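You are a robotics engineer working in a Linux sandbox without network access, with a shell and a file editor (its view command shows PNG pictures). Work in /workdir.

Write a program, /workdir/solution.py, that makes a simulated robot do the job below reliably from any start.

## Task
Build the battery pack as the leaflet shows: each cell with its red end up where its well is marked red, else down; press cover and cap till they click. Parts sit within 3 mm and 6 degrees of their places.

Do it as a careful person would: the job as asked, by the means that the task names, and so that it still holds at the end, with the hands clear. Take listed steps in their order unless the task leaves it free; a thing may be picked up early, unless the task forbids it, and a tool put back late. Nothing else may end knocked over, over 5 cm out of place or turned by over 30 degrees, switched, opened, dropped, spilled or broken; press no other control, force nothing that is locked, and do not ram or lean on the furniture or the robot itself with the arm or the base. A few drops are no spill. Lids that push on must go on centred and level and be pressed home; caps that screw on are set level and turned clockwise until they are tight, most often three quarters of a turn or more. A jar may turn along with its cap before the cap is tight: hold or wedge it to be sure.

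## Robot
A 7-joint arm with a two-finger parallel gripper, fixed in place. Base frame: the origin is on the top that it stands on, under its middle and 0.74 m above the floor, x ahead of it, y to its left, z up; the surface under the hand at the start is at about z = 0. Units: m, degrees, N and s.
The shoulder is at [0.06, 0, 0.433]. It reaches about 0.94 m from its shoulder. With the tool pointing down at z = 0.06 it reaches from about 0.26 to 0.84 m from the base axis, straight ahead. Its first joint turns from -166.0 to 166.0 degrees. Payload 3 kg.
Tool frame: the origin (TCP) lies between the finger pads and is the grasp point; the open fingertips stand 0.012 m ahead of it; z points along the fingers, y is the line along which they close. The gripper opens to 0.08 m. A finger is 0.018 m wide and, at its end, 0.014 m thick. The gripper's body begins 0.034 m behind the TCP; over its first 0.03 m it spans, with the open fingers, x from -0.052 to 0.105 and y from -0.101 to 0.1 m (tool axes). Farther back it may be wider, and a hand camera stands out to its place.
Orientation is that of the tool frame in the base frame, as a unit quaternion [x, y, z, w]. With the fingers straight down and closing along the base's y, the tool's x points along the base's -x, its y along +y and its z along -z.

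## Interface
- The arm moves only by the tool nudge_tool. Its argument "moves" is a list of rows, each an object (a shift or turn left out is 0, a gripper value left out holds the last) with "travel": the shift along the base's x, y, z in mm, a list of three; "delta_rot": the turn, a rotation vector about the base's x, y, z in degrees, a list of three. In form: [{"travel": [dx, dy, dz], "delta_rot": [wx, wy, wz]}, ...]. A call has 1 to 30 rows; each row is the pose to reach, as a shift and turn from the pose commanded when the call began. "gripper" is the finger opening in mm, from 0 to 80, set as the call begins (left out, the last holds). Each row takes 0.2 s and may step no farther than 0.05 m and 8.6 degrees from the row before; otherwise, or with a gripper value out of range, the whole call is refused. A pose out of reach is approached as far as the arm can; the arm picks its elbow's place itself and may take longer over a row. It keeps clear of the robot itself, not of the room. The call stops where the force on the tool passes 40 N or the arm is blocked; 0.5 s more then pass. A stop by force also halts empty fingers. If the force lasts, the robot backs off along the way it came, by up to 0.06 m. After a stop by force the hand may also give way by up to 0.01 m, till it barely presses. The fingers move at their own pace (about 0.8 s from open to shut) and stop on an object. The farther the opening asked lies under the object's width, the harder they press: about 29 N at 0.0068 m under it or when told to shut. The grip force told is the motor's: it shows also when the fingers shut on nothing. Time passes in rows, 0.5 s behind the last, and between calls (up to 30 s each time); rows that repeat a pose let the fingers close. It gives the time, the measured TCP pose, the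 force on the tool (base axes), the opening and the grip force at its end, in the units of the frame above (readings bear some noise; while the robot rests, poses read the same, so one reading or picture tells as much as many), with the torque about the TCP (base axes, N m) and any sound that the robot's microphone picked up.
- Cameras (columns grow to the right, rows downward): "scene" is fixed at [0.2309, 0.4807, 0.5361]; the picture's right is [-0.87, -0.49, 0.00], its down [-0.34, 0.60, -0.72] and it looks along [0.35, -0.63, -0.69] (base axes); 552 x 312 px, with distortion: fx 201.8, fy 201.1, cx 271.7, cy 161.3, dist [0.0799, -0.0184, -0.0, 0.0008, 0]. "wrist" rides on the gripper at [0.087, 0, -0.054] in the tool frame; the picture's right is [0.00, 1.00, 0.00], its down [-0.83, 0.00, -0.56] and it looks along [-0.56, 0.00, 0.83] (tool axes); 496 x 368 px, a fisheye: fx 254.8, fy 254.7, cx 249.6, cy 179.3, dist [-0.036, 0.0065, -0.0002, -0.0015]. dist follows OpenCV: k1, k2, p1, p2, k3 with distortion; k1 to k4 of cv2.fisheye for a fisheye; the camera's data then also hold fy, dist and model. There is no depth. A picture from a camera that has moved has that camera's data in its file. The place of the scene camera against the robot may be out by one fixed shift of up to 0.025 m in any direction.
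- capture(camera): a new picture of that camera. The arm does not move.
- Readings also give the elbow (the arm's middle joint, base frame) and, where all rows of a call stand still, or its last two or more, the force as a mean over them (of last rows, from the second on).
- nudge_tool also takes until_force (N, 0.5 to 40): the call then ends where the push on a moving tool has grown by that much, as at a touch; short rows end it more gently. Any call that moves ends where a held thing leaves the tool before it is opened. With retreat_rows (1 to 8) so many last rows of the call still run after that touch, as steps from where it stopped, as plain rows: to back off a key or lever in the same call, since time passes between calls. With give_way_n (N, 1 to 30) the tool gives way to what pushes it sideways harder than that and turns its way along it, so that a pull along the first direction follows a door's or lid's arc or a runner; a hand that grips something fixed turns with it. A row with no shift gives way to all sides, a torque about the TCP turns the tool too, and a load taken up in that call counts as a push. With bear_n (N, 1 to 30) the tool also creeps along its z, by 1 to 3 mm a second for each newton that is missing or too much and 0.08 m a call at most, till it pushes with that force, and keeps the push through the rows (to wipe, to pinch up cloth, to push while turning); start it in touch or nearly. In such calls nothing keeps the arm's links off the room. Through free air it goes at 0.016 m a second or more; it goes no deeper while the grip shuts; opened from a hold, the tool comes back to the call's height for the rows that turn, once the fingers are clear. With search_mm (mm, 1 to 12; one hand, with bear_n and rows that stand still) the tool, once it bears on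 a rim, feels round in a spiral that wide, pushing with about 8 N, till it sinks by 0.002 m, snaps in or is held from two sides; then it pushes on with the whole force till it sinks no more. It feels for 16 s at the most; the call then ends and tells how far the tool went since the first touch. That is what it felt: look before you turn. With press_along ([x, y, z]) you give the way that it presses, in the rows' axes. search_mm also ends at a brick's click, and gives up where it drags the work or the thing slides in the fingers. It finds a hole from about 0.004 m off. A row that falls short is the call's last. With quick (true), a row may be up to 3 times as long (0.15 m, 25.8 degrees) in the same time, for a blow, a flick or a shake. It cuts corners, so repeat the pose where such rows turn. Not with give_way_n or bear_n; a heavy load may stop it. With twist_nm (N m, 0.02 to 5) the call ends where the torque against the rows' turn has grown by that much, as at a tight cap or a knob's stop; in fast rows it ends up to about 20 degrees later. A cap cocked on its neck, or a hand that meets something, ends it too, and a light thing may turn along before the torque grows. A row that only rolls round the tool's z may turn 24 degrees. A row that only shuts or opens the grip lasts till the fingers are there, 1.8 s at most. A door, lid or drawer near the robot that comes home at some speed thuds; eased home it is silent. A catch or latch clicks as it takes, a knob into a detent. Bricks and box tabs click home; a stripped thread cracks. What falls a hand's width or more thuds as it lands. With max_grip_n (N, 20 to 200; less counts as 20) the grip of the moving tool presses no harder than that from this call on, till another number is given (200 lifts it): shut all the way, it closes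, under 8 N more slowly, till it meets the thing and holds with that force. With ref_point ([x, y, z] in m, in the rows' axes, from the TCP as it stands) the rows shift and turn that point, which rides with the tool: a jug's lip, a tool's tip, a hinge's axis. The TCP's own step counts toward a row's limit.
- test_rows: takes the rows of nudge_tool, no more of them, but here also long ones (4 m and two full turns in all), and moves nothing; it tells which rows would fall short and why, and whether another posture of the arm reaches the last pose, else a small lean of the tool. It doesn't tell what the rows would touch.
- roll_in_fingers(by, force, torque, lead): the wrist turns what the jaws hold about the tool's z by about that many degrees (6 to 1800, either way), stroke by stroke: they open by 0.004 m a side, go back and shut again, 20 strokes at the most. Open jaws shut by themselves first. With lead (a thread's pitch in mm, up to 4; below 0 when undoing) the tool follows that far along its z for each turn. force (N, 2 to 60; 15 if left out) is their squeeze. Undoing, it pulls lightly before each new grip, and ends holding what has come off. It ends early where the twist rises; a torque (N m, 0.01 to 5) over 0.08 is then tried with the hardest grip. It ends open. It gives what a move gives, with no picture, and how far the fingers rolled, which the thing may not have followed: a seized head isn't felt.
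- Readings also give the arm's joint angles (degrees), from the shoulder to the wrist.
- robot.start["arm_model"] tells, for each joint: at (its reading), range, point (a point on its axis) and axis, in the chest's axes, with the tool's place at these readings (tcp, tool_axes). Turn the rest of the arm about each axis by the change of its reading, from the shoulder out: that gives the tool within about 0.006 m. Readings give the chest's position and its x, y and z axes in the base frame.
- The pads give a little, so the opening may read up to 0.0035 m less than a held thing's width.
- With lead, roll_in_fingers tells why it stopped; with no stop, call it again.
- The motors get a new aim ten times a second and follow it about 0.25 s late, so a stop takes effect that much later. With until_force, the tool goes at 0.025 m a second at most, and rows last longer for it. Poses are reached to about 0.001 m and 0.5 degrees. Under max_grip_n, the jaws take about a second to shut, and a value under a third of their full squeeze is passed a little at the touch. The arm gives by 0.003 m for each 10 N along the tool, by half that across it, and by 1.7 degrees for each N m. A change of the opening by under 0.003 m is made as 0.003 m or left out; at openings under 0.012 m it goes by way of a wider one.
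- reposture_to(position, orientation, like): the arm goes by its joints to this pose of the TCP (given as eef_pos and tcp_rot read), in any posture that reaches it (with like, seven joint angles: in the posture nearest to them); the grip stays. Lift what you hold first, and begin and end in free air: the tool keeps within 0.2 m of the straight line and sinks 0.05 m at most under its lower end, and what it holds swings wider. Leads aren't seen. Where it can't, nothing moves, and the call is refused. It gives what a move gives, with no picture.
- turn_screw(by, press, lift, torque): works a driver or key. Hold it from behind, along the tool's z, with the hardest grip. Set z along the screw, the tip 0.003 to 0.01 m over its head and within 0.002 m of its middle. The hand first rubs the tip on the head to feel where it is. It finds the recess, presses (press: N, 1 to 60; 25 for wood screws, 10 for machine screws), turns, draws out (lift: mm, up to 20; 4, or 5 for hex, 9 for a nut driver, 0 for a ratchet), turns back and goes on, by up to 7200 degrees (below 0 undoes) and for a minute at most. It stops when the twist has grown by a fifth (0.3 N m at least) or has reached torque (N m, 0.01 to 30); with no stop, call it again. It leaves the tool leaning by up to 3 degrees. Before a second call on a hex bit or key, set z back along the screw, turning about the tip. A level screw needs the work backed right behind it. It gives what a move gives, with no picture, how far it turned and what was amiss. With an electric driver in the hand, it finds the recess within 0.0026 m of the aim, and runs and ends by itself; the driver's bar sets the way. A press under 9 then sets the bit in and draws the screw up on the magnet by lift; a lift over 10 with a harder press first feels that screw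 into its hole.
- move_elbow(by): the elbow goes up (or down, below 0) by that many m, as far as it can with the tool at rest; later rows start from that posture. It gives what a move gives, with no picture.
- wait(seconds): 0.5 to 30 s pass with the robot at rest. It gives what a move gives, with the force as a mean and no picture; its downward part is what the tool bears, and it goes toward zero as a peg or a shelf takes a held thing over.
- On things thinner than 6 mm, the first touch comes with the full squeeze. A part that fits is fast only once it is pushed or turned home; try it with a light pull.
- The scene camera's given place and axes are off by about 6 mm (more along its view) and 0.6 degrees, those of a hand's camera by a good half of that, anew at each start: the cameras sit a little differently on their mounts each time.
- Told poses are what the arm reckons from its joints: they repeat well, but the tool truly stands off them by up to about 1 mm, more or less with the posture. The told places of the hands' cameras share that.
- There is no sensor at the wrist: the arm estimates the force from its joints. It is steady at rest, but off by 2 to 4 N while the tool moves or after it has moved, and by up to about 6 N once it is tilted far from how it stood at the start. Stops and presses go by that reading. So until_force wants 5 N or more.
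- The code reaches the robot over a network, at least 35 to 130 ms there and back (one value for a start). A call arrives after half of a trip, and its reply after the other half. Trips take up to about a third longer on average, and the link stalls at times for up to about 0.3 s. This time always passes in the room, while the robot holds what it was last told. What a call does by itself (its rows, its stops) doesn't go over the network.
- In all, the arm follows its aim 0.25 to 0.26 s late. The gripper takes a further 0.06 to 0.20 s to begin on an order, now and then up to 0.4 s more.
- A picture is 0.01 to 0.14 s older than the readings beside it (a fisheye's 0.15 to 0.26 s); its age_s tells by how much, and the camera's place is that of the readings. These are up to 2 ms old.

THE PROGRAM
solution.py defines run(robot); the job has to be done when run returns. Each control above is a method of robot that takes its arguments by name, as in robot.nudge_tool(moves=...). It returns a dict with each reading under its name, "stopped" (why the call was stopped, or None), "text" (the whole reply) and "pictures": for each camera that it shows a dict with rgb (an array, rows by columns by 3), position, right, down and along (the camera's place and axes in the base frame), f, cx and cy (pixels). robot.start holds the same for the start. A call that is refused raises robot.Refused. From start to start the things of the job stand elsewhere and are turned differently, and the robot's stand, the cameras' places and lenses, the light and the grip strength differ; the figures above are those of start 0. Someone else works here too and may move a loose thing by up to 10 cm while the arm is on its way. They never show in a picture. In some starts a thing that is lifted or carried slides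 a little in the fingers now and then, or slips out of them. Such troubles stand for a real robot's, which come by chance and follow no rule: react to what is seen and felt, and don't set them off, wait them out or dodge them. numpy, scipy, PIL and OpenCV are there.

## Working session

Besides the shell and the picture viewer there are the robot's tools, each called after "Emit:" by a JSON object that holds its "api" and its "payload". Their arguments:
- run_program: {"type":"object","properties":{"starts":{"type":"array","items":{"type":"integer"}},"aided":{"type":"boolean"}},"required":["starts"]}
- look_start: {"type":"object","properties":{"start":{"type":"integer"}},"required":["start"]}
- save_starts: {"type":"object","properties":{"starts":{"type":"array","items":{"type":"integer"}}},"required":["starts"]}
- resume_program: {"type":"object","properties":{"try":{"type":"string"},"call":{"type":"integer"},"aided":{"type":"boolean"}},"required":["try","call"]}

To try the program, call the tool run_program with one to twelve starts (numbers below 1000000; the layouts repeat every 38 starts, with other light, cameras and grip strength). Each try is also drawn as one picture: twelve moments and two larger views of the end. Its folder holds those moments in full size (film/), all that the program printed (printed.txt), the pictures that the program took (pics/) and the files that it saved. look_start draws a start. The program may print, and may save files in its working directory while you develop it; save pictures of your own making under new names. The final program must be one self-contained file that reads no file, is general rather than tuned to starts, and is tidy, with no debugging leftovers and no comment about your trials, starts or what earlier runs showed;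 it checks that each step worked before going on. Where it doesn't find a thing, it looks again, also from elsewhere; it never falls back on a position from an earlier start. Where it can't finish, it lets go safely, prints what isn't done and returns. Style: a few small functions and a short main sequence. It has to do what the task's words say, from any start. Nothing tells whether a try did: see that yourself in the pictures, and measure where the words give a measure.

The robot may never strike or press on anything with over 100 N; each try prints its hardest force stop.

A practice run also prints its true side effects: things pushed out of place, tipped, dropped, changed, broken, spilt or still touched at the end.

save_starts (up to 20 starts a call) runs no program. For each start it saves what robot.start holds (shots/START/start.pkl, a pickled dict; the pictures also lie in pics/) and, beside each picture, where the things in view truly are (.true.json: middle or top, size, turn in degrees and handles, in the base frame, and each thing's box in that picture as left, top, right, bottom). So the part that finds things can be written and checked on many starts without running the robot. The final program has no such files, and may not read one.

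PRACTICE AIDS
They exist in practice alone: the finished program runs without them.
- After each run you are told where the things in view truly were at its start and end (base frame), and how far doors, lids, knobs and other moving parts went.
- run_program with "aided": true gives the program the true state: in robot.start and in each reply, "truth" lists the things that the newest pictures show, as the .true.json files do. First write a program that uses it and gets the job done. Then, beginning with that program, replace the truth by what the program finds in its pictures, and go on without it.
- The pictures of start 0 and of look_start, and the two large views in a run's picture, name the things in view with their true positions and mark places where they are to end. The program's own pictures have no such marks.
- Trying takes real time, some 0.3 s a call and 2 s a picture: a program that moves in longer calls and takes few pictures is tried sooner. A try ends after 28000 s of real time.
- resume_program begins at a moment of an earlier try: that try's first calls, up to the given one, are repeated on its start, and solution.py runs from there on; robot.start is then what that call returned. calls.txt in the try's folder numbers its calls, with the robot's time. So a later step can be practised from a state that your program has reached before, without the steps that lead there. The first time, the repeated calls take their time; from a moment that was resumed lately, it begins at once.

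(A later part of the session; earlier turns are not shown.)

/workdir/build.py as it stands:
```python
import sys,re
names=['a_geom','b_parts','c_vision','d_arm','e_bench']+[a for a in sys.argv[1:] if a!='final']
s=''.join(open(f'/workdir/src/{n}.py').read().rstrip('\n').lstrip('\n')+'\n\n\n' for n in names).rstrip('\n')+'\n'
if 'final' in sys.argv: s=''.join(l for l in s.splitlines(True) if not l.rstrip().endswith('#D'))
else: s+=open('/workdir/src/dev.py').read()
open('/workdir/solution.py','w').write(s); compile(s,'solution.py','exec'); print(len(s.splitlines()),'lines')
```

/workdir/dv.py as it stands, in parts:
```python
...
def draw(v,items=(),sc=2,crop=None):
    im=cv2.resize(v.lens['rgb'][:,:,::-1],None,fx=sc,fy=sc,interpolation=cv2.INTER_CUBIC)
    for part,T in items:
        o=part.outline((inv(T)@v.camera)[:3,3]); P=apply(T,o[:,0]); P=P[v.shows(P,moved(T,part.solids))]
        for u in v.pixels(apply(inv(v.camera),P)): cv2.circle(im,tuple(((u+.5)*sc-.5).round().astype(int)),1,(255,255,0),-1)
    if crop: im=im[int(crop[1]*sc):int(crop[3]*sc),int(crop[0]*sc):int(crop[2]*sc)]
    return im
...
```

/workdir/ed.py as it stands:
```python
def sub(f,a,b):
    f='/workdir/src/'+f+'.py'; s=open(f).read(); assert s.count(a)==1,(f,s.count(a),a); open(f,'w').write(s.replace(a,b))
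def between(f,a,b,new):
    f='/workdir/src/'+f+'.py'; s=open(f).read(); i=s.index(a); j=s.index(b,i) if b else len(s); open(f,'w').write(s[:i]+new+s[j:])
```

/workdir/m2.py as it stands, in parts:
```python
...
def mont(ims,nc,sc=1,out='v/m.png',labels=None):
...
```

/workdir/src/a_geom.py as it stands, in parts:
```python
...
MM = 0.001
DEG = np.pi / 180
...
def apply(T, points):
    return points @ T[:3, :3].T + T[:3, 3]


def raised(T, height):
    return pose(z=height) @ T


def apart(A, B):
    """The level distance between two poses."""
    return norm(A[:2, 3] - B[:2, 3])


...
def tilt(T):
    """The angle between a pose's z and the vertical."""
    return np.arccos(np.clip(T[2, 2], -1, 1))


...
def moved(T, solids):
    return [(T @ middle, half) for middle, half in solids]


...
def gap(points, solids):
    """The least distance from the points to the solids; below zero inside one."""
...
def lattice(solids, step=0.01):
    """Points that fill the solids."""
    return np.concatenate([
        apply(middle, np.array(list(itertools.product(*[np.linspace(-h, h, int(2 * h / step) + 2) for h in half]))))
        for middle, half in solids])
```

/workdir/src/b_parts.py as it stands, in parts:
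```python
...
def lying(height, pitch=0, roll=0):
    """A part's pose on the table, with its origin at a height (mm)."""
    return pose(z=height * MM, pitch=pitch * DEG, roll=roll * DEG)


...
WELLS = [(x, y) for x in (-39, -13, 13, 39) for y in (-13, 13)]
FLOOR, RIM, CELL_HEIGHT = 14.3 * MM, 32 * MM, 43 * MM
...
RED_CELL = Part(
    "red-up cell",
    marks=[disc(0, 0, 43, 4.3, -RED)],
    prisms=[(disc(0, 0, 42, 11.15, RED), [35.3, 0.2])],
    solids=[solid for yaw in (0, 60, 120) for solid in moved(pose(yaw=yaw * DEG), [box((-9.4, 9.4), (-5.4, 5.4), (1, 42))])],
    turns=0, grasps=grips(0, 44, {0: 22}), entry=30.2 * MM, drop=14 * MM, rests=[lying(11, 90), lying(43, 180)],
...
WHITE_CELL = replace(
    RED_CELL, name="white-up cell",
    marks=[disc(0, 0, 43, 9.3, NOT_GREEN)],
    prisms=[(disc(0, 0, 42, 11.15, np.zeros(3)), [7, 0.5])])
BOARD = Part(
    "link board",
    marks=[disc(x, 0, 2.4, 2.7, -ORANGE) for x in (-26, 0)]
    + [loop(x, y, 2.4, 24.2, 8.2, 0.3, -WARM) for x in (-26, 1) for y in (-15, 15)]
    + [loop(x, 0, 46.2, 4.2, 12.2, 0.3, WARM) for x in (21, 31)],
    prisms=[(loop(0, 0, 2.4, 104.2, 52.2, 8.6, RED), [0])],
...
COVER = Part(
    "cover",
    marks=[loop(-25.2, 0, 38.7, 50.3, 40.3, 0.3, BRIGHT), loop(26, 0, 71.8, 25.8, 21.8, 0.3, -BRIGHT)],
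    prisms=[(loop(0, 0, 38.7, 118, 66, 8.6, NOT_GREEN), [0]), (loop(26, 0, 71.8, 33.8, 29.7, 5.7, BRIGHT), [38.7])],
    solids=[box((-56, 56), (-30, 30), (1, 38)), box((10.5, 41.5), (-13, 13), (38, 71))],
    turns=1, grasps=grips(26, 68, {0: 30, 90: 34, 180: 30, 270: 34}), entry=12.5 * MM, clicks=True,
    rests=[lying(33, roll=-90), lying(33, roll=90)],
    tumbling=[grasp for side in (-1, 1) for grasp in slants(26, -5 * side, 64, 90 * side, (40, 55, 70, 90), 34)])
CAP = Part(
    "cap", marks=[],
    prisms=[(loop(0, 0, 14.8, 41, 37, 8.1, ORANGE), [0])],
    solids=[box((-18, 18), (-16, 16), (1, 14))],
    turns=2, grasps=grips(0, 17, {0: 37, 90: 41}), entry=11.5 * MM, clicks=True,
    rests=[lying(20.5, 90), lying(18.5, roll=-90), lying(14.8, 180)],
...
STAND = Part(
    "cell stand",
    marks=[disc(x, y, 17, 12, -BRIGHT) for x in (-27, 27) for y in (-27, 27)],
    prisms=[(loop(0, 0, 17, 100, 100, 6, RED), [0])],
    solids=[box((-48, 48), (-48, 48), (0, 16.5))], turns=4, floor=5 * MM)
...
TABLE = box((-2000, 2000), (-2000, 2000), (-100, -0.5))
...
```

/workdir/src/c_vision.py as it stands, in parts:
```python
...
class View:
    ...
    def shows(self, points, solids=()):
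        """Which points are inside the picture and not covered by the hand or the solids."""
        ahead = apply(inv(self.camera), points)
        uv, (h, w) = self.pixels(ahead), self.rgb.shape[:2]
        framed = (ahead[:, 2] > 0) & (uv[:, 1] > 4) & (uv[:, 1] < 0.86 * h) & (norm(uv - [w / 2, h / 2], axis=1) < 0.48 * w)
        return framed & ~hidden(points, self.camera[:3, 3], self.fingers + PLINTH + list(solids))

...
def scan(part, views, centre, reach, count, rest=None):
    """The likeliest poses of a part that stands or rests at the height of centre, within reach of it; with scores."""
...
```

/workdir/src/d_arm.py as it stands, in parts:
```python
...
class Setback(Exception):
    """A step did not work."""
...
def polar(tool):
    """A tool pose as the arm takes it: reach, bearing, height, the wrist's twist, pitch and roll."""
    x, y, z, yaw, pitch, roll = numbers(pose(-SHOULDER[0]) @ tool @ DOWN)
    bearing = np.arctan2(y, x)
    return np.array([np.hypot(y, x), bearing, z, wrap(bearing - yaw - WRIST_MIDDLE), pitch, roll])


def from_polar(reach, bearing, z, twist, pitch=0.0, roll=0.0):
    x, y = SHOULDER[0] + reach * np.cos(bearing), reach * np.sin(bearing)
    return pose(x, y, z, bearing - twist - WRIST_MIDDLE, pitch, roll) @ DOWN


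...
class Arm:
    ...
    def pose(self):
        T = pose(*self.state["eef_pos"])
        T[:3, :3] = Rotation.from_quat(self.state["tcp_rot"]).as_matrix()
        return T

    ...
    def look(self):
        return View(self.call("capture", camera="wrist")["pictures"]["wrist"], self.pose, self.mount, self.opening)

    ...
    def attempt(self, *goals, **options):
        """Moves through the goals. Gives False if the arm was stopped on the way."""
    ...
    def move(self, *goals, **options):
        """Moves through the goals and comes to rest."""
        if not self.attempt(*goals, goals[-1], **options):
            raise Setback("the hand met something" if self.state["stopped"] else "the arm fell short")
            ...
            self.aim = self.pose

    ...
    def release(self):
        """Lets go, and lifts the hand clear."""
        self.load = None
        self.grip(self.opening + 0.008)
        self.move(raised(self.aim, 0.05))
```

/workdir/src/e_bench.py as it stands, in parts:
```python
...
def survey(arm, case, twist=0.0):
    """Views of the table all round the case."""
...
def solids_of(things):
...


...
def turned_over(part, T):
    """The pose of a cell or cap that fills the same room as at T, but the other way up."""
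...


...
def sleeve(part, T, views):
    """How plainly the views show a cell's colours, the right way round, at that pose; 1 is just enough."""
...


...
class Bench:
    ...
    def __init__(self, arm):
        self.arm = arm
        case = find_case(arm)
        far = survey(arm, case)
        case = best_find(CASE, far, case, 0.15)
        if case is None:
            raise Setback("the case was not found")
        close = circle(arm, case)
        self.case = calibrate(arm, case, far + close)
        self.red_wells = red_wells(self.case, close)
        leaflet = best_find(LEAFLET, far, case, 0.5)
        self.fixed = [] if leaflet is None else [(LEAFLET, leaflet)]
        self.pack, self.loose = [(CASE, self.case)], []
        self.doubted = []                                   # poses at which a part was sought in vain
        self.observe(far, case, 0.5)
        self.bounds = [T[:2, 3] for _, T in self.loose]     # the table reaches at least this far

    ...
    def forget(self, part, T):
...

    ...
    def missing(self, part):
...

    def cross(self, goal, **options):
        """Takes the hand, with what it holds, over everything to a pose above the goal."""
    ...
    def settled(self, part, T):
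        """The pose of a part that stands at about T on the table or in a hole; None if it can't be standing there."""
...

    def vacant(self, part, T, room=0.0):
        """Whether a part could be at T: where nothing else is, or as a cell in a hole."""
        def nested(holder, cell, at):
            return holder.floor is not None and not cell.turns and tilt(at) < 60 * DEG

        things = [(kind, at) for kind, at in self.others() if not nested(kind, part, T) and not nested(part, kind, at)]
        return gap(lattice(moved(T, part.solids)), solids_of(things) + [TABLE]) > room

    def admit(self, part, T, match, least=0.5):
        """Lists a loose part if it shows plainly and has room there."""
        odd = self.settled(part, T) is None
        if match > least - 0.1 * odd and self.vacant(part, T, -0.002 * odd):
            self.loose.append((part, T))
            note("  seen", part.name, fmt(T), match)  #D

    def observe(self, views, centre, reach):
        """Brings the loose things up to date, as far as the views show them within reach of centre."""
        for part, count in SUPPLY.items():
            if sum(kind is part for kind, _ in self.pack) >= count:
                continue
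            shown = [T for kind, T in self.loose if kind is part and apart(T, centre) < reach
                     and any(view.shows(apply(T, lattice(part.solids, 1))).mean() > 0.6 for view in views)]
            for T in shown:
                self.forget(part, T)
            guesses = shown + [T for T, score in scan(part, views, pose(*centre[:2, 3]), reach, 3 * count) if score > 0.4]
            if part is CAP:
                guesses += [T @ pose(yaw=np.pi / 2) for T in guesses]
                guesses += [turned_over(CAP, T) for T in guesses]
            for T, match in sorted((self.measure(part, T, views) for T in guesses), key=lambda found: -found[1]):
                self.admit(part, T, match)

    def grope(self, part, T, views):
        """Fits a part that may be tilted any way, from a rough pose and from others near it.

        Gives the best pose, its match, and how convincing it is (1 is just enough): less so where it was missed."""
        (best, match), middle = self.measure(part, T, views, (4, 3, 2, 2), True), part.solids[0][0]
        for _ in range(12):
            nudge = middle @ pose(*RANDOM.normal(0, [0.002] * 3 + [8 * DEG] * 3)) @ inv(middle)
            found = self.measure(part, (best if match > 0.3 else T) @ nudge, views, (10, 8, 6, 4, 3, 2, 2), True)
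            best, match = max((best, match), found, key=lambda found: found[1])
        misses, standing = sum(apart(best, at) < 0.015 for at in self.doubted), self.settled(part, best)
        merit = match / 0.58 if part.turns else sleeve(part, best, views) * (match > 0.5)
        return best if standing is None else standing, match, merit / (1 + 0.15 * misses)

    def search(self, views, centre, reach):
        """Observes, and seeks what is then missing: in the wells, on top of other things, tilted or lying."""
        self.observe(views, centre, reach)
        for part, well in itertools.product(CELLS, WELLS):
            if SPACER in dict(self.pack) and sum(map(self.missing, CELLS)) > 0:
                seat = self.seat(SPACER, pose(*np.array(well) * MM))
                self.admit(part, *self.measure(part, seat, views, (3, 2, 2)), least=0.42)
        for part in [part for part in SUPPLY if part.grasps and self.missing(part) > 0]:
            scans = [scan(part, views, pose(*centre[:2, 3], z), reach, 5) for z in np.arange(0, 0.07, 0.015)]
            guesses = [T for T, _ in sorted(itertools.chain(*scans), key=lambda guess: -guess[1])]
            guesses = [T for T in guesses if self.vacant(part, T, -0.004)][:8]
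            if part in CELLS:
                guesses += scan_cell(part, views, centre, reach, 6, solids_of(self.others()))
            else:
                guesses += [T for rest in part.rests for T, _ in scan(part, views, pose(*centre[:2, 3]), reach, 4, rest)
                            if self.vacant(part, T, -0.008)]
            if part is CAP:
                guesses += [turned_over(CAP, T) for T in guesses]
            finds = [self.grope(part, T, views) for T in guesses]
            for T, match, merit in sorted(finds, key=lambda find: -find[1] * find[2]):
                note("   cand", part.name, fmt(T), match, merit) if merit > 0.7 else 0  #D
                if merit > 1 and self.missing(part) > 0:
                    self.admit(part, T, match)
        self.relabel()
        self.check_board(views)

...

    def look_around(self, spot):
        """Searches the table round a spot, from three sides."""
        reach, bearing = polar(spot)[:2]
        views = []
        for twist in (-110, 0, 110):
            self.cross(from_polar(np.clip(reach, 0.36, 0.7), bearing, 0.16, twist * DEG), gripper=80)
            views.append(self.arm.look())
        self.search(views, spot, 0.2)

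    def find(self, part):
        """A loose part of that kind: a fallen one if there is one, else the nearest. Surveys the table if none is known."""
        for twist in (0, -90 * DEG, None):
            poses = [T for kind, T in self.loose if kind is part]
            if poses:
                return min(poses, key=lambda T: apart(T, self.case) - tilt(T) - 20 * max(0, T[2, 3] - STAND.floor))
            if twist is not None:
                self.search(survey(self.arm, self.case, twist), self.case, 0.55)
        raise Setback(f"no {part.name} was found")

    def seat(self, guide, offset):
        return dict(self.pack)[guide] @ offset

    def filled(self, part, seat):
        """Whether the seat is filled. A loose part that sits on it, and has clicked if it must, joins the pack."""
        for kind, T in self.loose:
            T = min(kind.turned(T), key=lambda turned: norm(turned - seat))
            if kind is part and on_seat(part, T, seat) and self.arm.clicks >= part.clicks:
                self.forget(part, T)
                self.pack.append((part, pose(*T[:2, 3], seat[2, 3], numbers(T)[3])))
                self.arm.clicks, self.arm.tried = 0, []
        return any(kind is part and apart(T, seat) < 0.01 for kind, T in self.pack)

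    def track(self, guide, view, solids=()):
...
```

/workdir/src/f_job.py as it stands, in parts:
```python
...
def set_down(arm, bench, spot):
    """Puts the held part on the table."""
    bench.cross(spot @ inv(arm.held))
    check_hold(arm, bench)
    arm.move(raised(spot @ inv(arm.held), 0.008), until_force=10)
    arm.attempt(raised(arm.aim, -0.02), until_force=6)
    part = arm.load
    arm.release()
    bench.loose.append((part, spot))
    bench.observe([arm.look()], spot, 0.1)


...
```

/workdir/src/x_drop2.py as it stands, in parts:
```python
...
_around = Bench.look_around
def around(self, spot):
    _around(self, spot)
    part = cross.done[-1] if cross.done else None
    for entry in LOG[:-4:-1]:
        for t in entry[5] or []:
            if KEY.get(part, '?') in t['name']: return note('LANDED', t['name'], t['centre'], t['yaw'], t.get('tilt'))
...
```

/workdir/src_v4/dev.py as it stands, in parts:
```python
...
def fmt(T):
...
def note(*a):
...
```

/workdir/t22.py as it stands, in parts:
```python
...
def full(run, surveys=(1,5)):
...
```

```bash
cd /workdir; python - <<'E'
from ed import *
sub('b_parts','rests=[lying(33, roll=-90), lying(33, roll=90)],','rests=[lying(height, roll=side * roll) for side in (-1, 1) for height, roll in ((33, 90), (47.8, 119))],')
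sub('d_arm','        self.move(raised(self.aim, 0.05))','        self.attempt(*[raised(self.aim, 0.05)] * 2)')
between('e_bench','    def vacant(','    def observe(','''    def vacant(self, part, T, room=0.0):
        """Whether a part could be at T: where nothing else is, as a cell in a hole, or slipped over the pack."""
        def nested(holder, cell, at):
            return holder.floor is not None and not cell.turns and tilt(at) < 60 * DEG

        things = self.loose + (self.pack[:1] if part.turns and T[2, 3] > RIM - 0.004 else self.pack)
        things = [(kind, at) for kind, at in things if not nested(kind, part, T) and not nested(part, kind, at)]
        return gap(lattice(moved(T, part.solids)), solids_of(things) + [TABLE]) > room

    def borne(self, part, T):
        """Whether there is something right under a part at T."""
        return gap(lattice(moved(raised(T, -0.008), part.solids), 0.005), solids_of(self.pack + self.loose) + [TABLE]) < 0

    def admit(self, part, T, match, least=0.5):
        """Lists a loose part if it shows plainly and could be there."""
        odd = self.settled(part, T) is None
        if match > least - 0.1 * odd and self.vacant(part, T, -0.002 * odd) and self.borne(part, T):
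            self.loose.append((part, T))
            note("  seen", part.name, fmt(T), match)  #D

''')
E
grep -n "def others" -A3 src/e_bench.py; grep -n "vacant\|\.others()" src/*.py
```

```text
134:    def others(self, part=None, T=None):
135-        """All things but that part at about T."""
136-        return [(kind, at) for kind, at in self.fixed + self.pack + self.loose if kind is not part or apart(at, T) > 0.015]
137-
src/e_bench.py:174:        solids, centre = BASE + solids_of(self.others()), self.case[:2, 3]
src/e_bench.py:183:        for kind, at in self.others():
src/e_bench.py:197:    def vacant(self, part, T, room=0.0):
src/e_bench.py:213:        if match > least - 0.1 * odd and self.vacant(part, T, -0.002 * odd) and self.borne(part, T):
src/e_bench.py:256:            guesses = [T for T in guesses if self.vacant(part, T, -0.004)][:8]
src/e_bench.py:258:                guesses += scan_cell(part, views, centre, reach, 6, solids_of(self.others()))
src/e_bench.py:261:                            if self.vacant(part, T, -0.008)]
src/f_job.py:221:        solids = [TABLE] + BASE + solids_of(bench.others())
src/x_fall.py:17:    solids = [TABLE] + BASE + solids_of(bench.others())
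```

```bash
cd /workdir; python - <<'E'
from ed import *
sub('e_bench','''        things = [(kind, at) for kind, at in things if not nested(kind, part, T)''','''        things += [(kind, raised(at, -0.012)) for kind, at in self.fixed]
        things = [(kind, at) for kind, at in things if not nested(kind, part, T)''')
sub('e_bench','''        merit = match / 0.58 if part.turns else sleeve(part, best, views) * (match > 0.5)
''','''        points, screens = lattice(moved(best, part.solids)), solids_of(self.fixed)
        in_sight = np.mean(sorted(view.shows(points, screens).mean() for view in views)[-2:]) > 0.6
        merit = in_sight * match / 0.58 if part.turns else sleeve(part, best, views) * (match > 0.5)
''')
sub('e_bench','np.arange(0, 0.07, 0.015)]','np.arange(0, 0.11 if part.turns else 0.07, 0.015)]')
between('e_bench','    def look_around(','    def seat(','''    def look_around(self, spot):
        """Searches the table round a spot, from three sides."""
        reach, bearing = polar(spot)[:2]
        views = []
        for twist in (-110, 0, 110):
            self.cross(from_polar(np.clip(reach, 0.36, 0.7), bearing, 0.16, twist * DEG), gripper=80)
            views.append(self.arm.look())
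        self.search(views, spot, 0.2)
        self.studied = spot

    def find(self, part):
        """A loose part of that kind: a fallen one if there is one, else the nearest.

        Surveys the table if none is known, and looks again from close by at one that has been seen fallen from afar."""
        def best():
            return min((T for kind, T in self.loose if kind is part),
                       key=lambda T: apart(T, self.case) - tilt(T) - 20 * max(0, T[2, 3] - STAND.floor))

        for twist in (0, -90 * DEG):
            if part not in dict(self.loose):
                self.search(survey(self.arm, self.case, twist), self.case, 0.55)
        if part not in dict(self.loose):
            raise Setback(f"no {part.name} was found")
        T = best()
        if self.settled(part, T) is None and apart(T, self.studied) > 0.08:
            self.forget(part, T)
            self.look_around(T)
            if self.missing(part) > 0:
                self.loose.append((part, T))
        return best()

''')
sub('e_bench','''        self.observe(far, case, 0.5)
''','''        self.studied = case                                 # the spot that was last looked at from close by
        self.observe(far, case, 0.5)
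''')
sub('f_job','''    bench.loose.append((part, spot))
''','''    bench.loose.append((part, spot))
    bench.studied = spot
''')
E
grep -n "def find" -A22 src/e_bench.py | tail -5
```

```text
322-                self.loose.append((part, T))
323-        return best()
324-
325-    def seat(self, guide, offset):
326-        return dict(self.pack)[guide] @ offset
```

```bash
cd /workdir; cat t21.py | head -40; echo ......; cat t22.py | head -40
```

```text
from dv import *
import re
def setup(run):
    V=views(run); b=Bench.__new__(Bench); b.loose=[]; b.fixed=[]; b.doubted=[]
    txt=open(f'runs/{run}/notes.txt').read()
    n=eval(re.search(r'calib \[.*?\] (\[.*?\])',txt).group(1)); b.case=pose(*np.array(n[:3])*MM,n[3]*DEG); b.pack=[(CASE,b.case),(SPACER,raised(b.case,FLOOR))]
    M=inv(V[-1].tool)@V[-1].camera
    for v in V: v.camera=v.tool@M
    return V,b
if __name__=='__main__':
    V,b=setup('018_start17')
    vs=V[23:26]
    for T,sc in scan(LYING,vs,pose(.5,-.27,.011),.2,4): print(fmt(T),sc)
    T0=scan(LYING,vs,pose(.519,-.284,.011),.02,1)[0][0]
    ims=[]
    for part in (RED_CELL,WHITE_CELL):
        T,m=b.measure(part,T0@LAID[part],vs,(12,8,6,4,3,2,2),True); print(part.name,fmt(T),m)
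        for v in vs:
            u=v.pixels(apply(inv(v.camera),T0[:3,3])); ims.append(draw(v,[(part,T)],6,(u[0]-45,u[1]-45,u[0]+45,u[1]+45)))
    mont(ims,3)
    vs=V[40:43]; print([(fmt(T),s) for T,s in scan(RED_CELL,vs,pose(.348,-.277),.03,1)]); print(b.measure(RED_CELL,pose(.348,-.277),vs)[1]); b.observe(vs,pose(.348,-.277),.2)
......
from t21 import *
import dv
exec(open('/workdir/src/f_job.py').read())
def full(run, surveys=(1,5)):
    V,b=setup(run); txt=open(f'runs/{run}/notes.txt').read()
    m=re.search(r'find leaflet (\[.*?\])',txt)
    if m:
        n=eval(m.group(1)); b.fixed=[(LEAFLET,pose(n[0]*MM,n[1]*MM,0,n[3]*DEG))]
    far=[v for v in V if v.tag=='survey'][:4]
    dv.QUIET=True; b.observe(far,b.case,.5); dv.QUIET=False; b.bounds=[T[:2,3] for _,T in b.loose]
    return V,b
class FakeArm:
    def __init__(s,v): s.mount=inv(v.tool)@v.camera; s.tried=[]
    def unwind(s): pass
    def reaches(s,*a): return True
if __name__=='__main__':
    V,b=full('023_start6')
    b.loose=[(k,T) for k,T in b.loose if k is not SPACER and not (k is RED_CELL and apart(T,pose(.425,.29))<.01)]
    b.search(V[18:21],pose(.425,.2477),.2)
    for k,T in b.loose: print(k.name,fmt(T))
    T=b.find(RED_CELL); part=RED_CELL
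    solids=[TABLE]+PLINTH+solids_of(b.others(part,T))
    for g in SLANTED+OVERHEAD:
        out=[]
        for s in part.turned(T):
            tool=s@g.tool
            out.append((round(strain(tool,g.width+.016,solids),1),round(gap(apply(tool,HAND_POINTS),solids)/MM),round(gap(apply(tool,lattice(fingers(g.width+.016),.004)),solids)/MM),round(polar(tool)[3]/DEG)))
        print(g.width,[out[i] for i in (0,1,11)])
```

```bash
cd /workdir; cat > t47.py <<'E'
from t22 import *
def at_step(run,part):
    V,b=full(run); b.studied=b.case
    sp=raised(b.case,FLOOR)
    b.pack+=[(RED_CELL if k<4 else WHITE_CELL,sp@pose(x*MM,y*MM)) for k,(x,y) in enumerate(WELLS)]+[(BOARD,raised(sp,CELL_HEIGHT))]
    if part is CAP: b.pack.append((COVER,raised(b.case,RIM)))
    b.loose=[(k,T) for k,T in b.loose if k is STAND or (k is CAP and part is COVER)]
    return V,b
if __name__=='__main__':
  for run,part,idx in (('036_start120',COVER,(75,79,86)),('036_start122',COVER,(68,72,87,90)),('036_start123',COVER,(87,91)),('036_start124',COVER,(75,79)),('036_start125',CAP,(167,171,202)),('036_start121',CAP,(79,83,88,166))):
    V,b=at_step(run,part); L=list(b.loose); P=list(b.pack)
    for i in idx:
        b.loose=list(L); b.pack=list(P); t=time.time()
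        far=V[i-1].tag=='survey'; vs=V[i-(4 if far else 3):i]
        c=b.case if far else pose(*np.mean([v.tool[:2,3] for v in vs],0))
        tr=[(t['centre'],t['yaw'],t.get('tilt')) for v in vs for t in v.truth if part.name in t['name']][:1]
        dv.QUIET=True; b.search(vs,c,.55 if far else .2); dv.QUIET=False
        print(run[-3:],i,'far' if far else 'near',[fmt(T,0) for k,T in b.loose if k is part],tr,len(b.pack),round(time.time()-t))
E
python t47.py 2>&1 | grep -v Warn
```

```text
Still running in the background as job /tmp/bash_jobs.1000/940029859e28 (pid 9592).
```

```bash
cat /tmp/bash_jobs.1000/940029859e28/stdout; nproc
```

```text
120 75 near [] [([0.573, 0.336, 0.03], 146.0, 119)] 11 38
120 79 far [] [([0.573, 0.336, 0.03], 146.0, 119)] 11 114
120 86 near [] [([0.573, 0.336, 0.03], 146.0, 119)] 11 35
122 68 near [[184.0, 465.0, 34.0, 44.0, 0.0, 0.0]] [([0.184, 0.465, 0.069], 44.0, 0)] 11 29
122 72 far [[184.0, 465.0, 34.0, 44.0, 0.0, -0.0]] [([0.184, 0.465, 0.069], 44.0, 0)] 11 84
122 87 far [[184.0, 466.0, 34.0, 44.0, 0.0, 0.0]] [([0.184, 0.465, 0.069], 44.0, 0)] 11 79
122 90 near [] [([0.184, 0.465, 0.069], 44.0, 0)] 11 16
123 87 near [] [([0.434, 0.205, 0.103], -1.0, 0)] 11 28
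123 91 far [[435.0, 205.0, 68.0, -2.0, 0.0, -0.0]] [([0.434, 0.205, 0.103], -1.0, 0)] 11 85
124 75 near [] [([0.544, -0.023, 0.033], 55.0, 90)] 11 30
124 79 far [[574.0, -44.0, 33.0, 55.0, 0.0, -90.0]] [([0.544, -0.023, 0.033], 55.0, 90)] 11 82
125 167 near [[441.0, 264.0, 72.0, 179.0, 1.0, -1.0]] [([0.441, 0.264, 0.079], -1.0, 0)] 12 29
125 171 far [[441.0, 263.0, 72.0, -0.0, 2.0, -1.0]] [([0.441, 0.264, 0.079], -1.0, 0)] 12 49
125 202 far [[441.0, 263.0, 73.0, -0.0, 2.0, -3.0]] [([0.441, 0.264, 0.079], -1.0, 0)] 12 47
121 79 near [[530.0, -135.0, 23.0, -47.0, -40.0, 176.0]] [([0.53, -0.139, 0.02], 134.0, 131)] 12 25
121 83 far [[533.0, -144.0, 14.0, 141.0, 50.0, 13.0]] [([0.53, -0.139, 0.02], 134.0, 131)] 12 53
121 88 near [[526.0, -135.0, 25.0, -47.0, -47.0, -178.0]] [([0.53, -0.139, 0.02], 134.0, 131)] 12 13
121 166 near [] [([0.293, -0.062, 0.1], 44.0, 0)] 12 25
2
```

```bash
cd /workdir; cat > t48.py <<'E'
from t47 import *
V,b=at_step('036_start120',COVER); vs=V[72:75]; ims=[]
for rest in COVER.rests[1::2]:
    print([(fmt(T,0),round(float(s),2)) for T,s in scan(COVER,vs,pose(.58,.28),.2,4,rest)])
best=None
for rest in COVER.rests[1::2]:
  for yaw in(146,-34):
    T=pose(yaw=yaw*DEG)@rest; T[:3,3]+=np.array([.573,.336,.03])-apply(T,np.array([0,0,.036]))
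    f=b.grope(COVER,T,vs); print(fmt(f[0]),f[1:],b.vacant(COVER,f[0],-.002),b.borne(COVER,f[0]))
    if best is None or f[1]>best[1]: best=f
ims=[draw(v,[(COVER,best[0])],1) for v in vs]
V,b=at_step('036_start123',COVER); vs=V[84:87]; T=pose(.4345,.2046,.0671,-1.5*DEG); f=b.grope(COVER,T,vs); print(fmt(f[0]),f[1:],[v.shows(lattice(moved(T,COVER.solids))).mean() for v in vs])
print([(fmt(T,0),round(float(s),2)) for z in(.06,.075) for T,s in scan(COVER,vs,pose(.46,.2,z),.2,3)])
ims+=[draw(v,[(COVER,f[0])],1) for v in vs]
V,b=at_step('036_start121',CAP); vs=V[163:166]; T=b.pack[-1][1]@pose(.026,0,.0605); f=b.grope(CAP,T,vs); print(fmt(f[0]),f[1:],[v.shows(lattice(moved(T,CAP.solids))).mean() for v in vs])
ims+=[draw(v,[(CAP,f[0])],1) for v in vs]
mont(ims,3)
E
python t48.py 2>&1 | grep -v Warn
```

```text
[([590.0, 363.0, 48.0, 148.0, 0.0, -119.0], 0.37), ([489.0, 179.0, 48.0, 12.0, 0.0, -119.0], 0.16), ([456.0, 217.0, 48.0, 96.0, 0.0, -119.0], 0.15), ([413.0, 191.0, 48.0, -16.0, 0.0, -119.0], 0.15)]
[([593.0, 361.0, 48.0, -32.0, 0.0, 119.0], 0.24), ([552.0, 389.0, 48.0, -36.0, 0.0, 119.0], 0.22), ([410.0, 179.0, 48.0, 172.0, 0.0, 119.0], 0.2), ([565.0, 318.0, 48.0, 152.0, 0.0, 119.0], 0.16)]
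[590.6, 361.7, 47.0, 145.8, 0.2, -117.8] (np.float64(0.505002744599349), np.float64(0.8706943872402569)) True True
[556.1, 311.5, 54.7, -34.0, 0.1, -106.1] (np.float64(0.24082470951092766), np.float64(0.41521501639815117)) True False
[554.5, 313.8, 52.5, 145.9, 0.0, 104.4] (np.float64(0.2587847980739033), np.float64(0.44618068633431607)) True False
[590.6, 361.5, 48.0, -33.9, -0.3, 117.4] (np.float64(0.3474170055371291), np.float64(0.5989948371329813)) True True
[434.6, 205.0, 67.2, -1.4, 0.3, -0.1] (np.float64(0.823069103155119), np.float64(1.4190846606122742)) [np.float64(1.0), np.float64(1.0), np.float64(1.0)]
[([402.0, 175.0, 60.0, -92.0, 0.0, 0.0], 0.24), ([428.0, 173.0, 60.0, 176.0, 0.0, 0.0], 0.18), ([437.0, 202.0, 60.0, 0.0, 0.0, 0.0], 0.18), ([612.0, 248.0, 75.0, 92.0, 0.0, 0.0], 0.2), ([408.0, 179.0, 75.0, -88.0, 0.0, 0.0], 0.2), ([435.0, 153.0, 75.0, 180.0, 0.0, 0.0], 0.19)]
[330.1, -24.4, 92.6, 49.7, 4.1, -11.6] (np.float64(0.0), np.float64(0.0)) [np.float64(1.0), np.float64(1.0), np.float64(1.0)]
```

View /workdir/v/m.png

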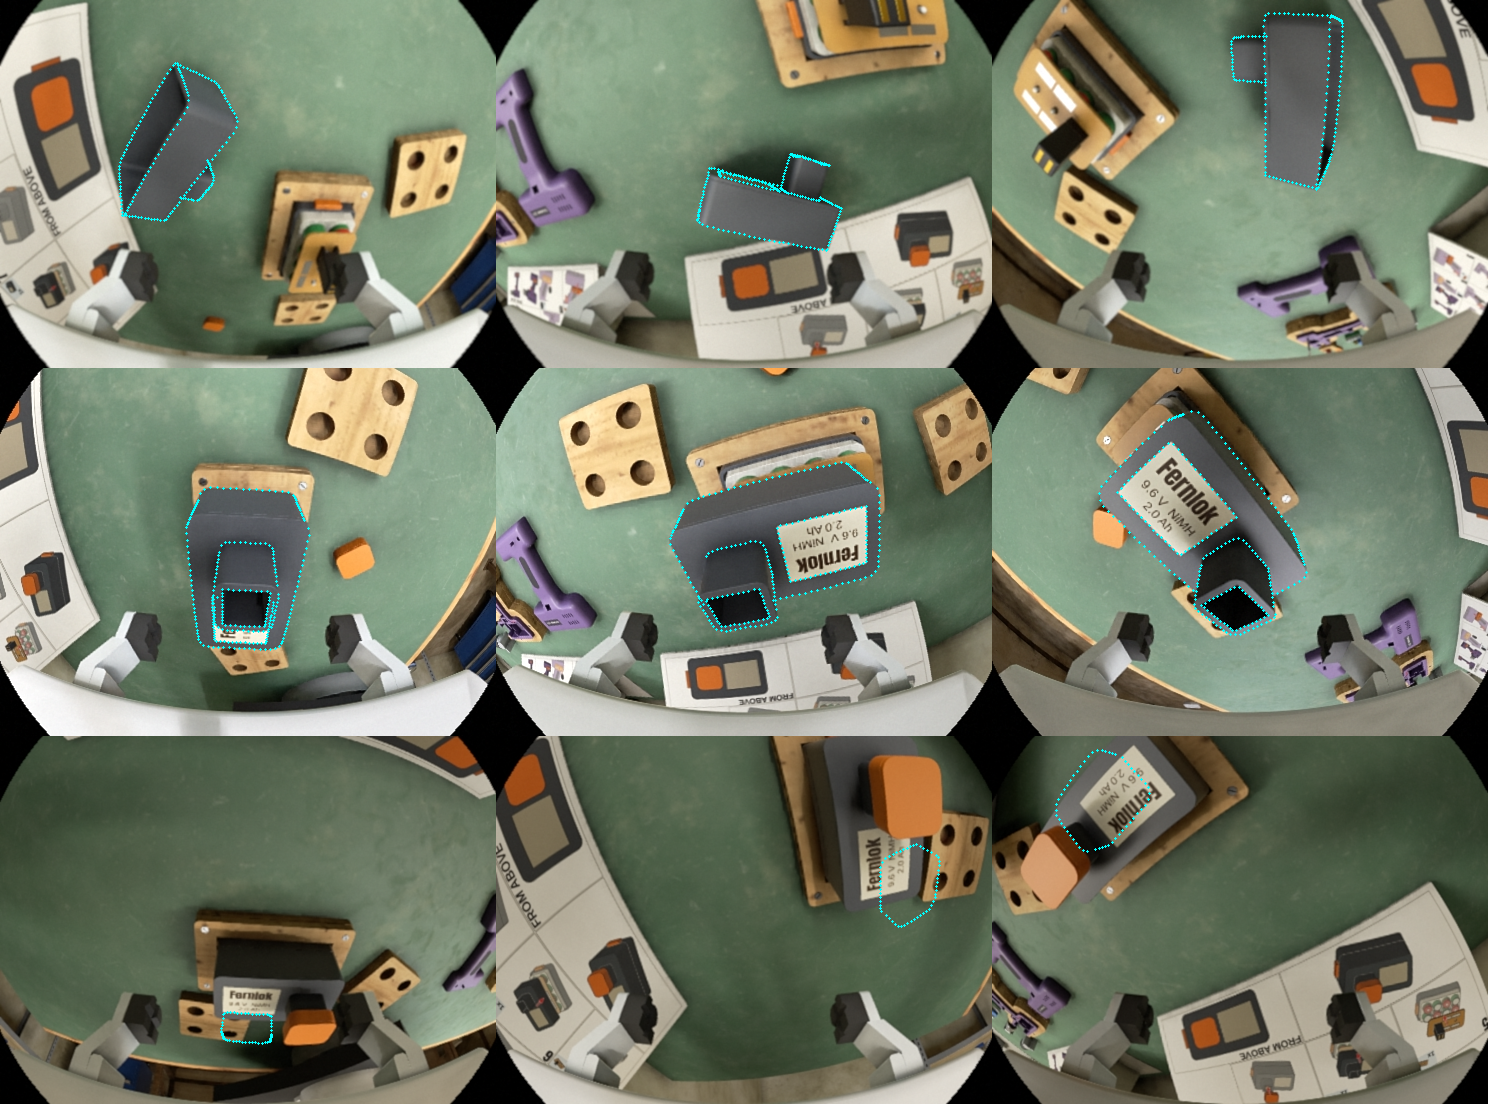

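```bash
cd /workdir; python - <<'E'
from ed import *
sub('e_bench','in_sight * match / 0.58 if','in_sight * match / (0.58 if part is CAP else 0.47) if')
sub('e_bench','def search(self, views, centre, reach):','def search(self, views, centre, reach, hints=()):')
sub('e_bench','''            if part is CAP:
                guesses += [turned_over(CAP, T) for T in guesses]
            finds''','''            guesses += [T for kind, T in hints if kind is part]
            if part is CAP:
                guesses += [turned_over(CAP, T) for T in guesses]
            finds''')
sub('e_bench','def look_around(self, spot):','def look_around(self, spot, hints=()):')
sub('e_bench','self.search(views, spot, 0.2)','self.search(views, spot, 0.2, hints)')
sub('e_bench','self.look_around(T)\n','self.look_around(T, [(part, T)])\n')
sub('x_drop2','def around(self, spot):\n    _around(self, spot)','def around(self, spot, *a):\n    _around(self, spot, *a)')
E
python build.py f_job x_drop2
```

```text
1371 lines
```

Emit:
{"api": "run_program", "payload": {"starts": [126,127,128,129,130,131], "aided": true}}

```text
start 126: the program ran to its end; ended at 489 s after 355 calls; force stops 0; side effects: none; picture: runs/037_start126/film.png
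truly, at the start (base frame, m): cell spacer middle [0.333, 0.324, 0.026], turned -11.0 degrees; battery cell middle [0.276, 0.081, 0.027], turned 152.0 degrees; battery cell middle [0.302, 0.128, 0.027], turned 152.0 degrees; battery cell middle [0.271, 0.236, 0.022], turned -96.0 degrees; battery cell middle [0.324, 0.055, 0.027], turned 152.0 degrees; battery cell middle [0.599, 0.058, 0.027], turned -174.0 degrees; battery cell middle [0.731, 0.213, 0.022], turned 87.0 degrees; battery cell middle [0.594, 0.112, 0.027], turned -174.0 degrees; battery cell middle [0.664, 0.222, 0.022], turned 127.0 degrees; link board middle [0.529, 0.344, 0.023], turned 119.0 degrees; battery cover middle [0.495, 0.064, 0.036], turned -75.0 degrees; terminal cap middle [0.178, 0.336, 0.008], turned -81.0 degrees; battery case middle [0.463, 0.2, 0.021], turned 0.0 degrees; battery pack leaflet middle [0.46, 0.524, 0.133], turned 0.0 degrees; cell stand middle [0.623, 0.087, 0.009], turned 6.0 degrees; cell stand middle [0.313, 0.092, 0.009], turned -28.0 degrees
truly, at the end (base frame, m): battery cover middle [0.461, 0.2, 0.068], turned 0.0 degrees; terminal cap middle [0.487, 0.2, 0.1], turned -180.0 degrees; battery case middle [0.463, 0.2, 0.021], turned 0.0 degrees; cell stand middle [0.623, 0.087, 0.009], turned 6.0 degrees; cell stand middle [0.312, 0.092, 0.009], turned -28.0 degrees; battery pack leaflet middle [0.46, 0.524, 0.133], turned 0.0 degrees; upper drill shell middle [0.853, 0.22, 0.015], turned 0.0 degrees
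Trying again, as it was dropped.
Trying again, as it was dropped.
Trying again, as it was dropped.
The battery pack is built.

start 127: the program ran to its end; ended at 903 s after 552 calls; force stops 0; side effects: none; picture: runs/037_start127/film.png
truly, at the start (base frame, m): cell spacer middle [0.279, 0.079, 0.026], turned 163.0 degrees; battery cell middle [0.127, -0.209, 0.022], turned 87.0 degrees; battery cell middle [0.223, -0.03, 0.027], turned 131.0 degrees; battery cell middle [0.582, -0.183, 0.022], turned 40.0 degrees; battery cell middle [0.218, -0.106, 0.027], turned 131.0 degrees; battery cell middle [0.332, -0.352, 0.027], turned 150.0 degrees; battery cell middle [0.429, -0.466, 0.022], turned -151.0 degrees; battery cell middle [0.359, -0.305, 0.027], turned 150.0 degrees; battery cell middle [0.575, -0.119, 0.022], turned 93.0 degrees; link board middle [0.467, -0.065, 0.023], turned -153.0 degrees; battery cover middle [0.5, -0.276, 0.036], turned 139.0 degrees; terminal cap middle [0.18, -0.171, 0.008], turned -97.0 degrees; battery pack leaflet middle [0.569, 0.094, 0.133], turned -44.0 degrees; battery case middle [0.362, -0.15, 0.021], turned -45.0 degrees; cell stand middle [0.22, -0.068, 0.009], turned -49.0 degrees; cell stand middle [0.368, -0.342, 0.009], turned -30.0 degrees
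truly, at the end (base frame, m): battery cover middle [0.361, -0.15, 0.068], turned -45.0 degrees; terminal cap middle [0.379, -0.168, 0.1], turned 135.0 degrees; battery case middle [0.362, -0.151, 0.021], turned -45.0 degrees; cell stand middle [0.368, -0.342, 0.009], turned -30.0 degrees; cell stand middle [0.22, -0.068, 0.009], turned -49.0 degrees; battery pack leaflet middle [0.569, 0.094, 0.133], turned -44.0 degrees; upper drill shell middle [0.653, -0.412, 0.015], turned -45.0 degrees
Trying again, as the white-up cell slipped from the fingers.
Trying again, as the white-up cell is not where it was seen.
Trying again, as it was dropped.
Trying again, as it was dropped.
Trying again, as the cap is not where it was seen.
Trying again, as the cap is not where it was seen.
Trying again, as the arm fell short.
Trying again, as it was dropped.
The battery pack is built.

start 128: the program ran to its end; ended at 602 s after 385 calls; force stops 0; side effects: none; picture: runs/037_start128/film.png
truly, at the start (base frame, m): cell spacer middle [0.452, 0.091, 0.026], turned -2.0 degrees; battery cell middle [0.275, 0.132, 0.022], turned 47.0 degrees; battery cell middle [0.177, 0.341, 0.027], turned 173.0 degrees; battery cell middle [0.524, 0.303, 0.022], turned 2.0 degrees; battery cell middle [0.224, 0.281, 0.027], turned 173.0 degrees; battery cell middle [0.568, 0.178, 0.027], turned -174.0 degrees; battery cell middle [0.679, 0.141, 0.022], turned 29.0 degrees; battery cell middle [0.562, 0.232, 0.027], turned -174.0 degrees; battery cell middle [0.496, 0.393, 0.022], turned -109.0 degrees; link board middle [0.342, 0.385, 0.023], turned 15.0 degrees; battery cover middle [0.622, 0.378, 0.036], turned 1.0 degrees; terminal cap middle [0.192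, 0.415, 0.008], turned 160.0 degrees; battery case middle [0.413, 0.25, 0.021], turned 0.0 degrees; cell stand middle [0.2, 0.311, 0.009], turned -7.0 degrees; battery pack leaflet middle [0.414, 0.573, 0.133], turned -2.0 degrees; cell stand middle [0.592, 0.208, 0.009], turned 6.0 degrees
truly, at the end (base frame, m): battery cover middle [0.411, 0.249, 0.068], turned 0.0 degrees; terminal cap middle [0.437, 0.249, 0.1], turned 0.0 degrees; battery case middle [0.413, 0.249, 0.021], turned 0.0 degrees; cell stand middle [0.592, 0.208, 0.009], turned 6.0 degrees; cell stand middle [0.2, 0.311, 0.009], turned -6.0 degrees; battery pack leaflet middle [0.414, 0.573, 0.133], turned -2.0 degrees; upper drill shell middle [0.803, 0.27, 0.015], turned 0.0 degrees
Trying again, as the spacer slipped from the fingers.
Trying again, as it was dropped.
Trying again, as it was dropped.
Trying again, as it was dropped.
The battery pack is built.

start 129: the program ran to its end; ended at 993 s after 575 calls; force stops 0; side effects: none; picture: runs/037_start129/film.png
truly, at the start (base frame, m): cell spacer middle [0.074, 0.313, 0.026], turned -13.0 degrees; battery cell middle [0.21, 0.236, 0.027], turned 175.0 degrees; battery cell middle [0.215, 0.29, 0.027], turned 175.0 degrees; battery cell middle [0.346, 0.34, 0.022], turned 21.0 degrees; battery cell middle [0.264, 0.231, 0.027], turned 175.0 degrees; battery cell middle [0.552, 0.188, 0.027], turned -179.0 degrees; battery cell middle [0.484, 0.083, 0.022], turned 22.0 degrees; battery cell middle [0.552, 0.242, 0.027], turned -179.0 degrees; battery cell middle [0.534, 0.373, 0.022], turned -65.0 degrees; link board middle [0.238, 0.375, 0.023], turned -165.0 degrees; battery cover middle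 [0.66, 0.383, 0.036], turned 115.0 degrees; terminal cap middle [0.223, 0.126, 0.008], turned -91.0 degrees; battery case middle [0.413, 0.25, 0.021], turned 0.0 degrees; cell stand middle [0.579, 0.215, 0.009], turned 1.0 degrees; cell stand middle [0.24, 0.261, 0.009], turned -5.0 degrees; battery pack leaflet middle [0.41, 0.574, 0.133], turned 0.0 degrees
truly, at the end (base frame, m): battery cover middle [0.411, 0.249, 0.068], turned 0.0 degrees; terminal cap middle [0.437, 0.249, 0.1], turned 179.0 degrees; battery case middle [0.413, 0.249, 0.021], turned 0.0 degrees; cell stand middle [0.579, 0.215, 0.009], turned 1.0 degrees; cell stand middle [0.238, 0.257, 0.009], turned -7.0 degrees; battery pack leaflet middle [0.41, 0.574, 0.133], turned 0.0 degrees; upper drill shell middle [0.803, 0.27, 0.015], turned 0.0 degrees
Trying again, as the red-up cell is not where it was seen.
Trying again, as it was dropped.
Trying again, as it was dropped.
Trying again, as the cap is not where it was seen.
Trying again, as the hand could not get at the cap.
Trying again, as the hand met something over the cap.
Trying again, as the hand could not get at the cap.
Trying again, as it was dropped.
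Trying again, as something is in the way of the cap.
Trying again, as something is in the way of the cap.
The battery pack is built.

start 130: the program ran to its end; ended at 1642 s after 658 calls; force stops 0; side effects: none; picture: runs/037_start130/film.png
truly, at the start (base frame, m): cell spacer middle [0.165, 0.372, 0.026], turned 140.0 degrees; battery cell middle [0.397, 0.128, 0.022], turned -154.0 degrees; battery cell middle [0.221, 0.256, 0.027], turned 167.0 degrees; battery cell middle [0.308, 0.403, 0.022], turned -135.0 degrees; battery cell middle [0.262, 0.191, 0.027], turned 167.0 degrees; battery cell middle [0.554, 0.117, 0.027], turned 156.0 degrees; battery cell middle [0.727, 0.114, 0.022], turned -145.0 degrees; battery cell middle [0.575, 0.167, 0.027], turned 156.0 degrees; battery cell middle [0.727, 0.238, 0.022], turned 6.0 degrees; link board middle [0.465, 0.391, 0.023], turned 105.0 degrees; battery cover middle [0.624, 0.374, 0.036], turned -70.0 degrees; terminal cap middle [0.455, 0.127, 0.008], turned 68.0 degrees; battery case middle [0.463, 0.25, 0.021], turned 0.0 degrees; cell stand middle [0.242, 0.223, 0.009], turned -13.0 degrees; battery pack leaflet middle [0.522, 0.568, 0.133], turned -1.0 degrees; cell stand middle [0.589, 0.131, 0.009], turned -24.0 degrees
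truly, at the end (base frame, m): cell spacer middle [0.461, 0.252, 0.04], turned 0.0 degrees; battery cell middle [0.422, 0.265, 0.035], turned -93.0 degrees; battery cell middle [0.5, 0.265, 0.035], turned 140.0 degrees; battery cell middle [0.448, 0.239, 0.035], turned -129.0 degrees; battery cell middle [0.473, 0.239, 0.035], turned 168.0 degrees; battery cell middle [0.448, 0.265, 0.035], turned -169.0 degrees; battery cell middle [0.5, 0.239, 0.035], turned -83.0 degrees; battery cell middle [0.422, 0.239, 0.035], turned 127.0 degrees; battery cell middle [0.474, 0.265, 0.035], turned 34.0 degrees; link board middle [0.441, 0.158, 0.023], turned 6.0 degrees; battery cover middle [0.49, 0.414, 0.028], turned -14.0 degrees; terminal cap middle [0.458, 0.103, 0.008], turned 91.0 degrees; battery case middle [0.463, 0.251, 0.021], turned 0.0 degrees; cell stand middle [0.589, 0.131, 0.009], turned -23.0 degrees; battery pack leaflet middle [0.522, 0.568, 0.133], turned -1.0 degrees; upper drill shell middle [0.853, 0.271, 0.015], turned 0.0 degrees
Trying again, as the spacer slipped from the fingers.
Trying again, as the red-up cell is not where it was seen.
Trying again, as the white-up cell slipped from the fingers.
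Trying again, as the link board slipped from the fingers.
Trying again, as it was dropped.
Trying again, as no cover was found.
Trying again, as no cover was found.
Trying again, as no cover was found.
Trying again, as no cover was found.
Trying again, as no cover was found.
Trying again, as no cover was found.
Trying again, as no cover was found.
Trying again, as no cover was found.
Stopped, as no cover was found. Still to be put in: cover, cap.

start 131: the program ran to its end; ended at 848 s after 457 calls; force stops 0; side effects: none; picture: runs/037_start131/film.png
truly, at the start (base frame, m): cell spacer middle [0.266, 0.073, 0.026], turned 131.0 degrees; battery cell middle [0.252, -0.205, 0.022], turned -75.0 degrees; battery cell middle [0.311, -0.066, 0.027], turned 141.0 degrees; battery cell middle [0.44, -0.029, 0.022], turned 44.0 degrees; battery cell middle [0.319, -0.142, 0.027], turned 141.0 degrees; battery cell middle [0.512, -0.391, 0.027], turned 157.0 degrees; battery cell middle [0.356, -0.364, 0.022], turned -34.0 degrees; battery cell middle [0.533, -0.341, 0.027], turned 157.0 degrees; battery cell middle [0.692, -0.272, 0.022], turned -47.0 degrees; link board middle [0.284, -0.298, 0.023], turned -171.0 degrees; battery cover middle [0.583, -0.21, 0.036], turned -36.0 degrees; terminal cap middle [0.372, -0.014, 0.008], turned -53.0 degrees; battery case middle [0.433, -0.221, 0.021], turned -45.0 degrees; cell stand middle [0.547, -0.377, 0.009], turned -23.0 degrees; cell stand middle [0.315, -0.104, 0.009], turned -39.0 degrees
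truly, at the end (base frame, m): cell spacer middle [0.431, -0.221, 0.04], turned 135.0 degrees; battery cell middle [0.468, -0.239, 0.035], turned 122.0 degrees; battery cell middle [0.45, -0.221, 0.035], turned 56.0 degrees; link board middle [0.431, -0.221, 0.08], turned -46.0 degrees; battery cover middle [0.56, -0.101, 0.03], turned -32.0 degrees; terminal cap middle [0.372, -0.014, 0.008], turned -53.0 degrees; battery pack leaflet middle [0.678, -0.005, 0.133], turned -44.0 degrees; battery case middle [0.433, -0.222, 0.021], turned -45.0 degrees; cell stand middle [0.547, -0.377, 0.009], turned -24.0 degrees; cell stand middle [0.315, -0.103, 0.009], turned -40.0 degrees; upper drill shell middle [0.724, -0.483, 0.015], turned -45.0 degrees
Trying again, as the white-up cell slipped from the fingers.
Trying again, as it was dropped.
Trying again, as the hand met something.
Trying again, as the hand met something.
Trying again, as the hand met something.
Trying again, as the hand met something.
Trying again, as the hand met something.
Trying again, as the hand met something.
Trying again, as the hand met something.
Trying again, as the hand met something.
Stopped, as the hand met something. Still to be put in: cover, cap.
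```

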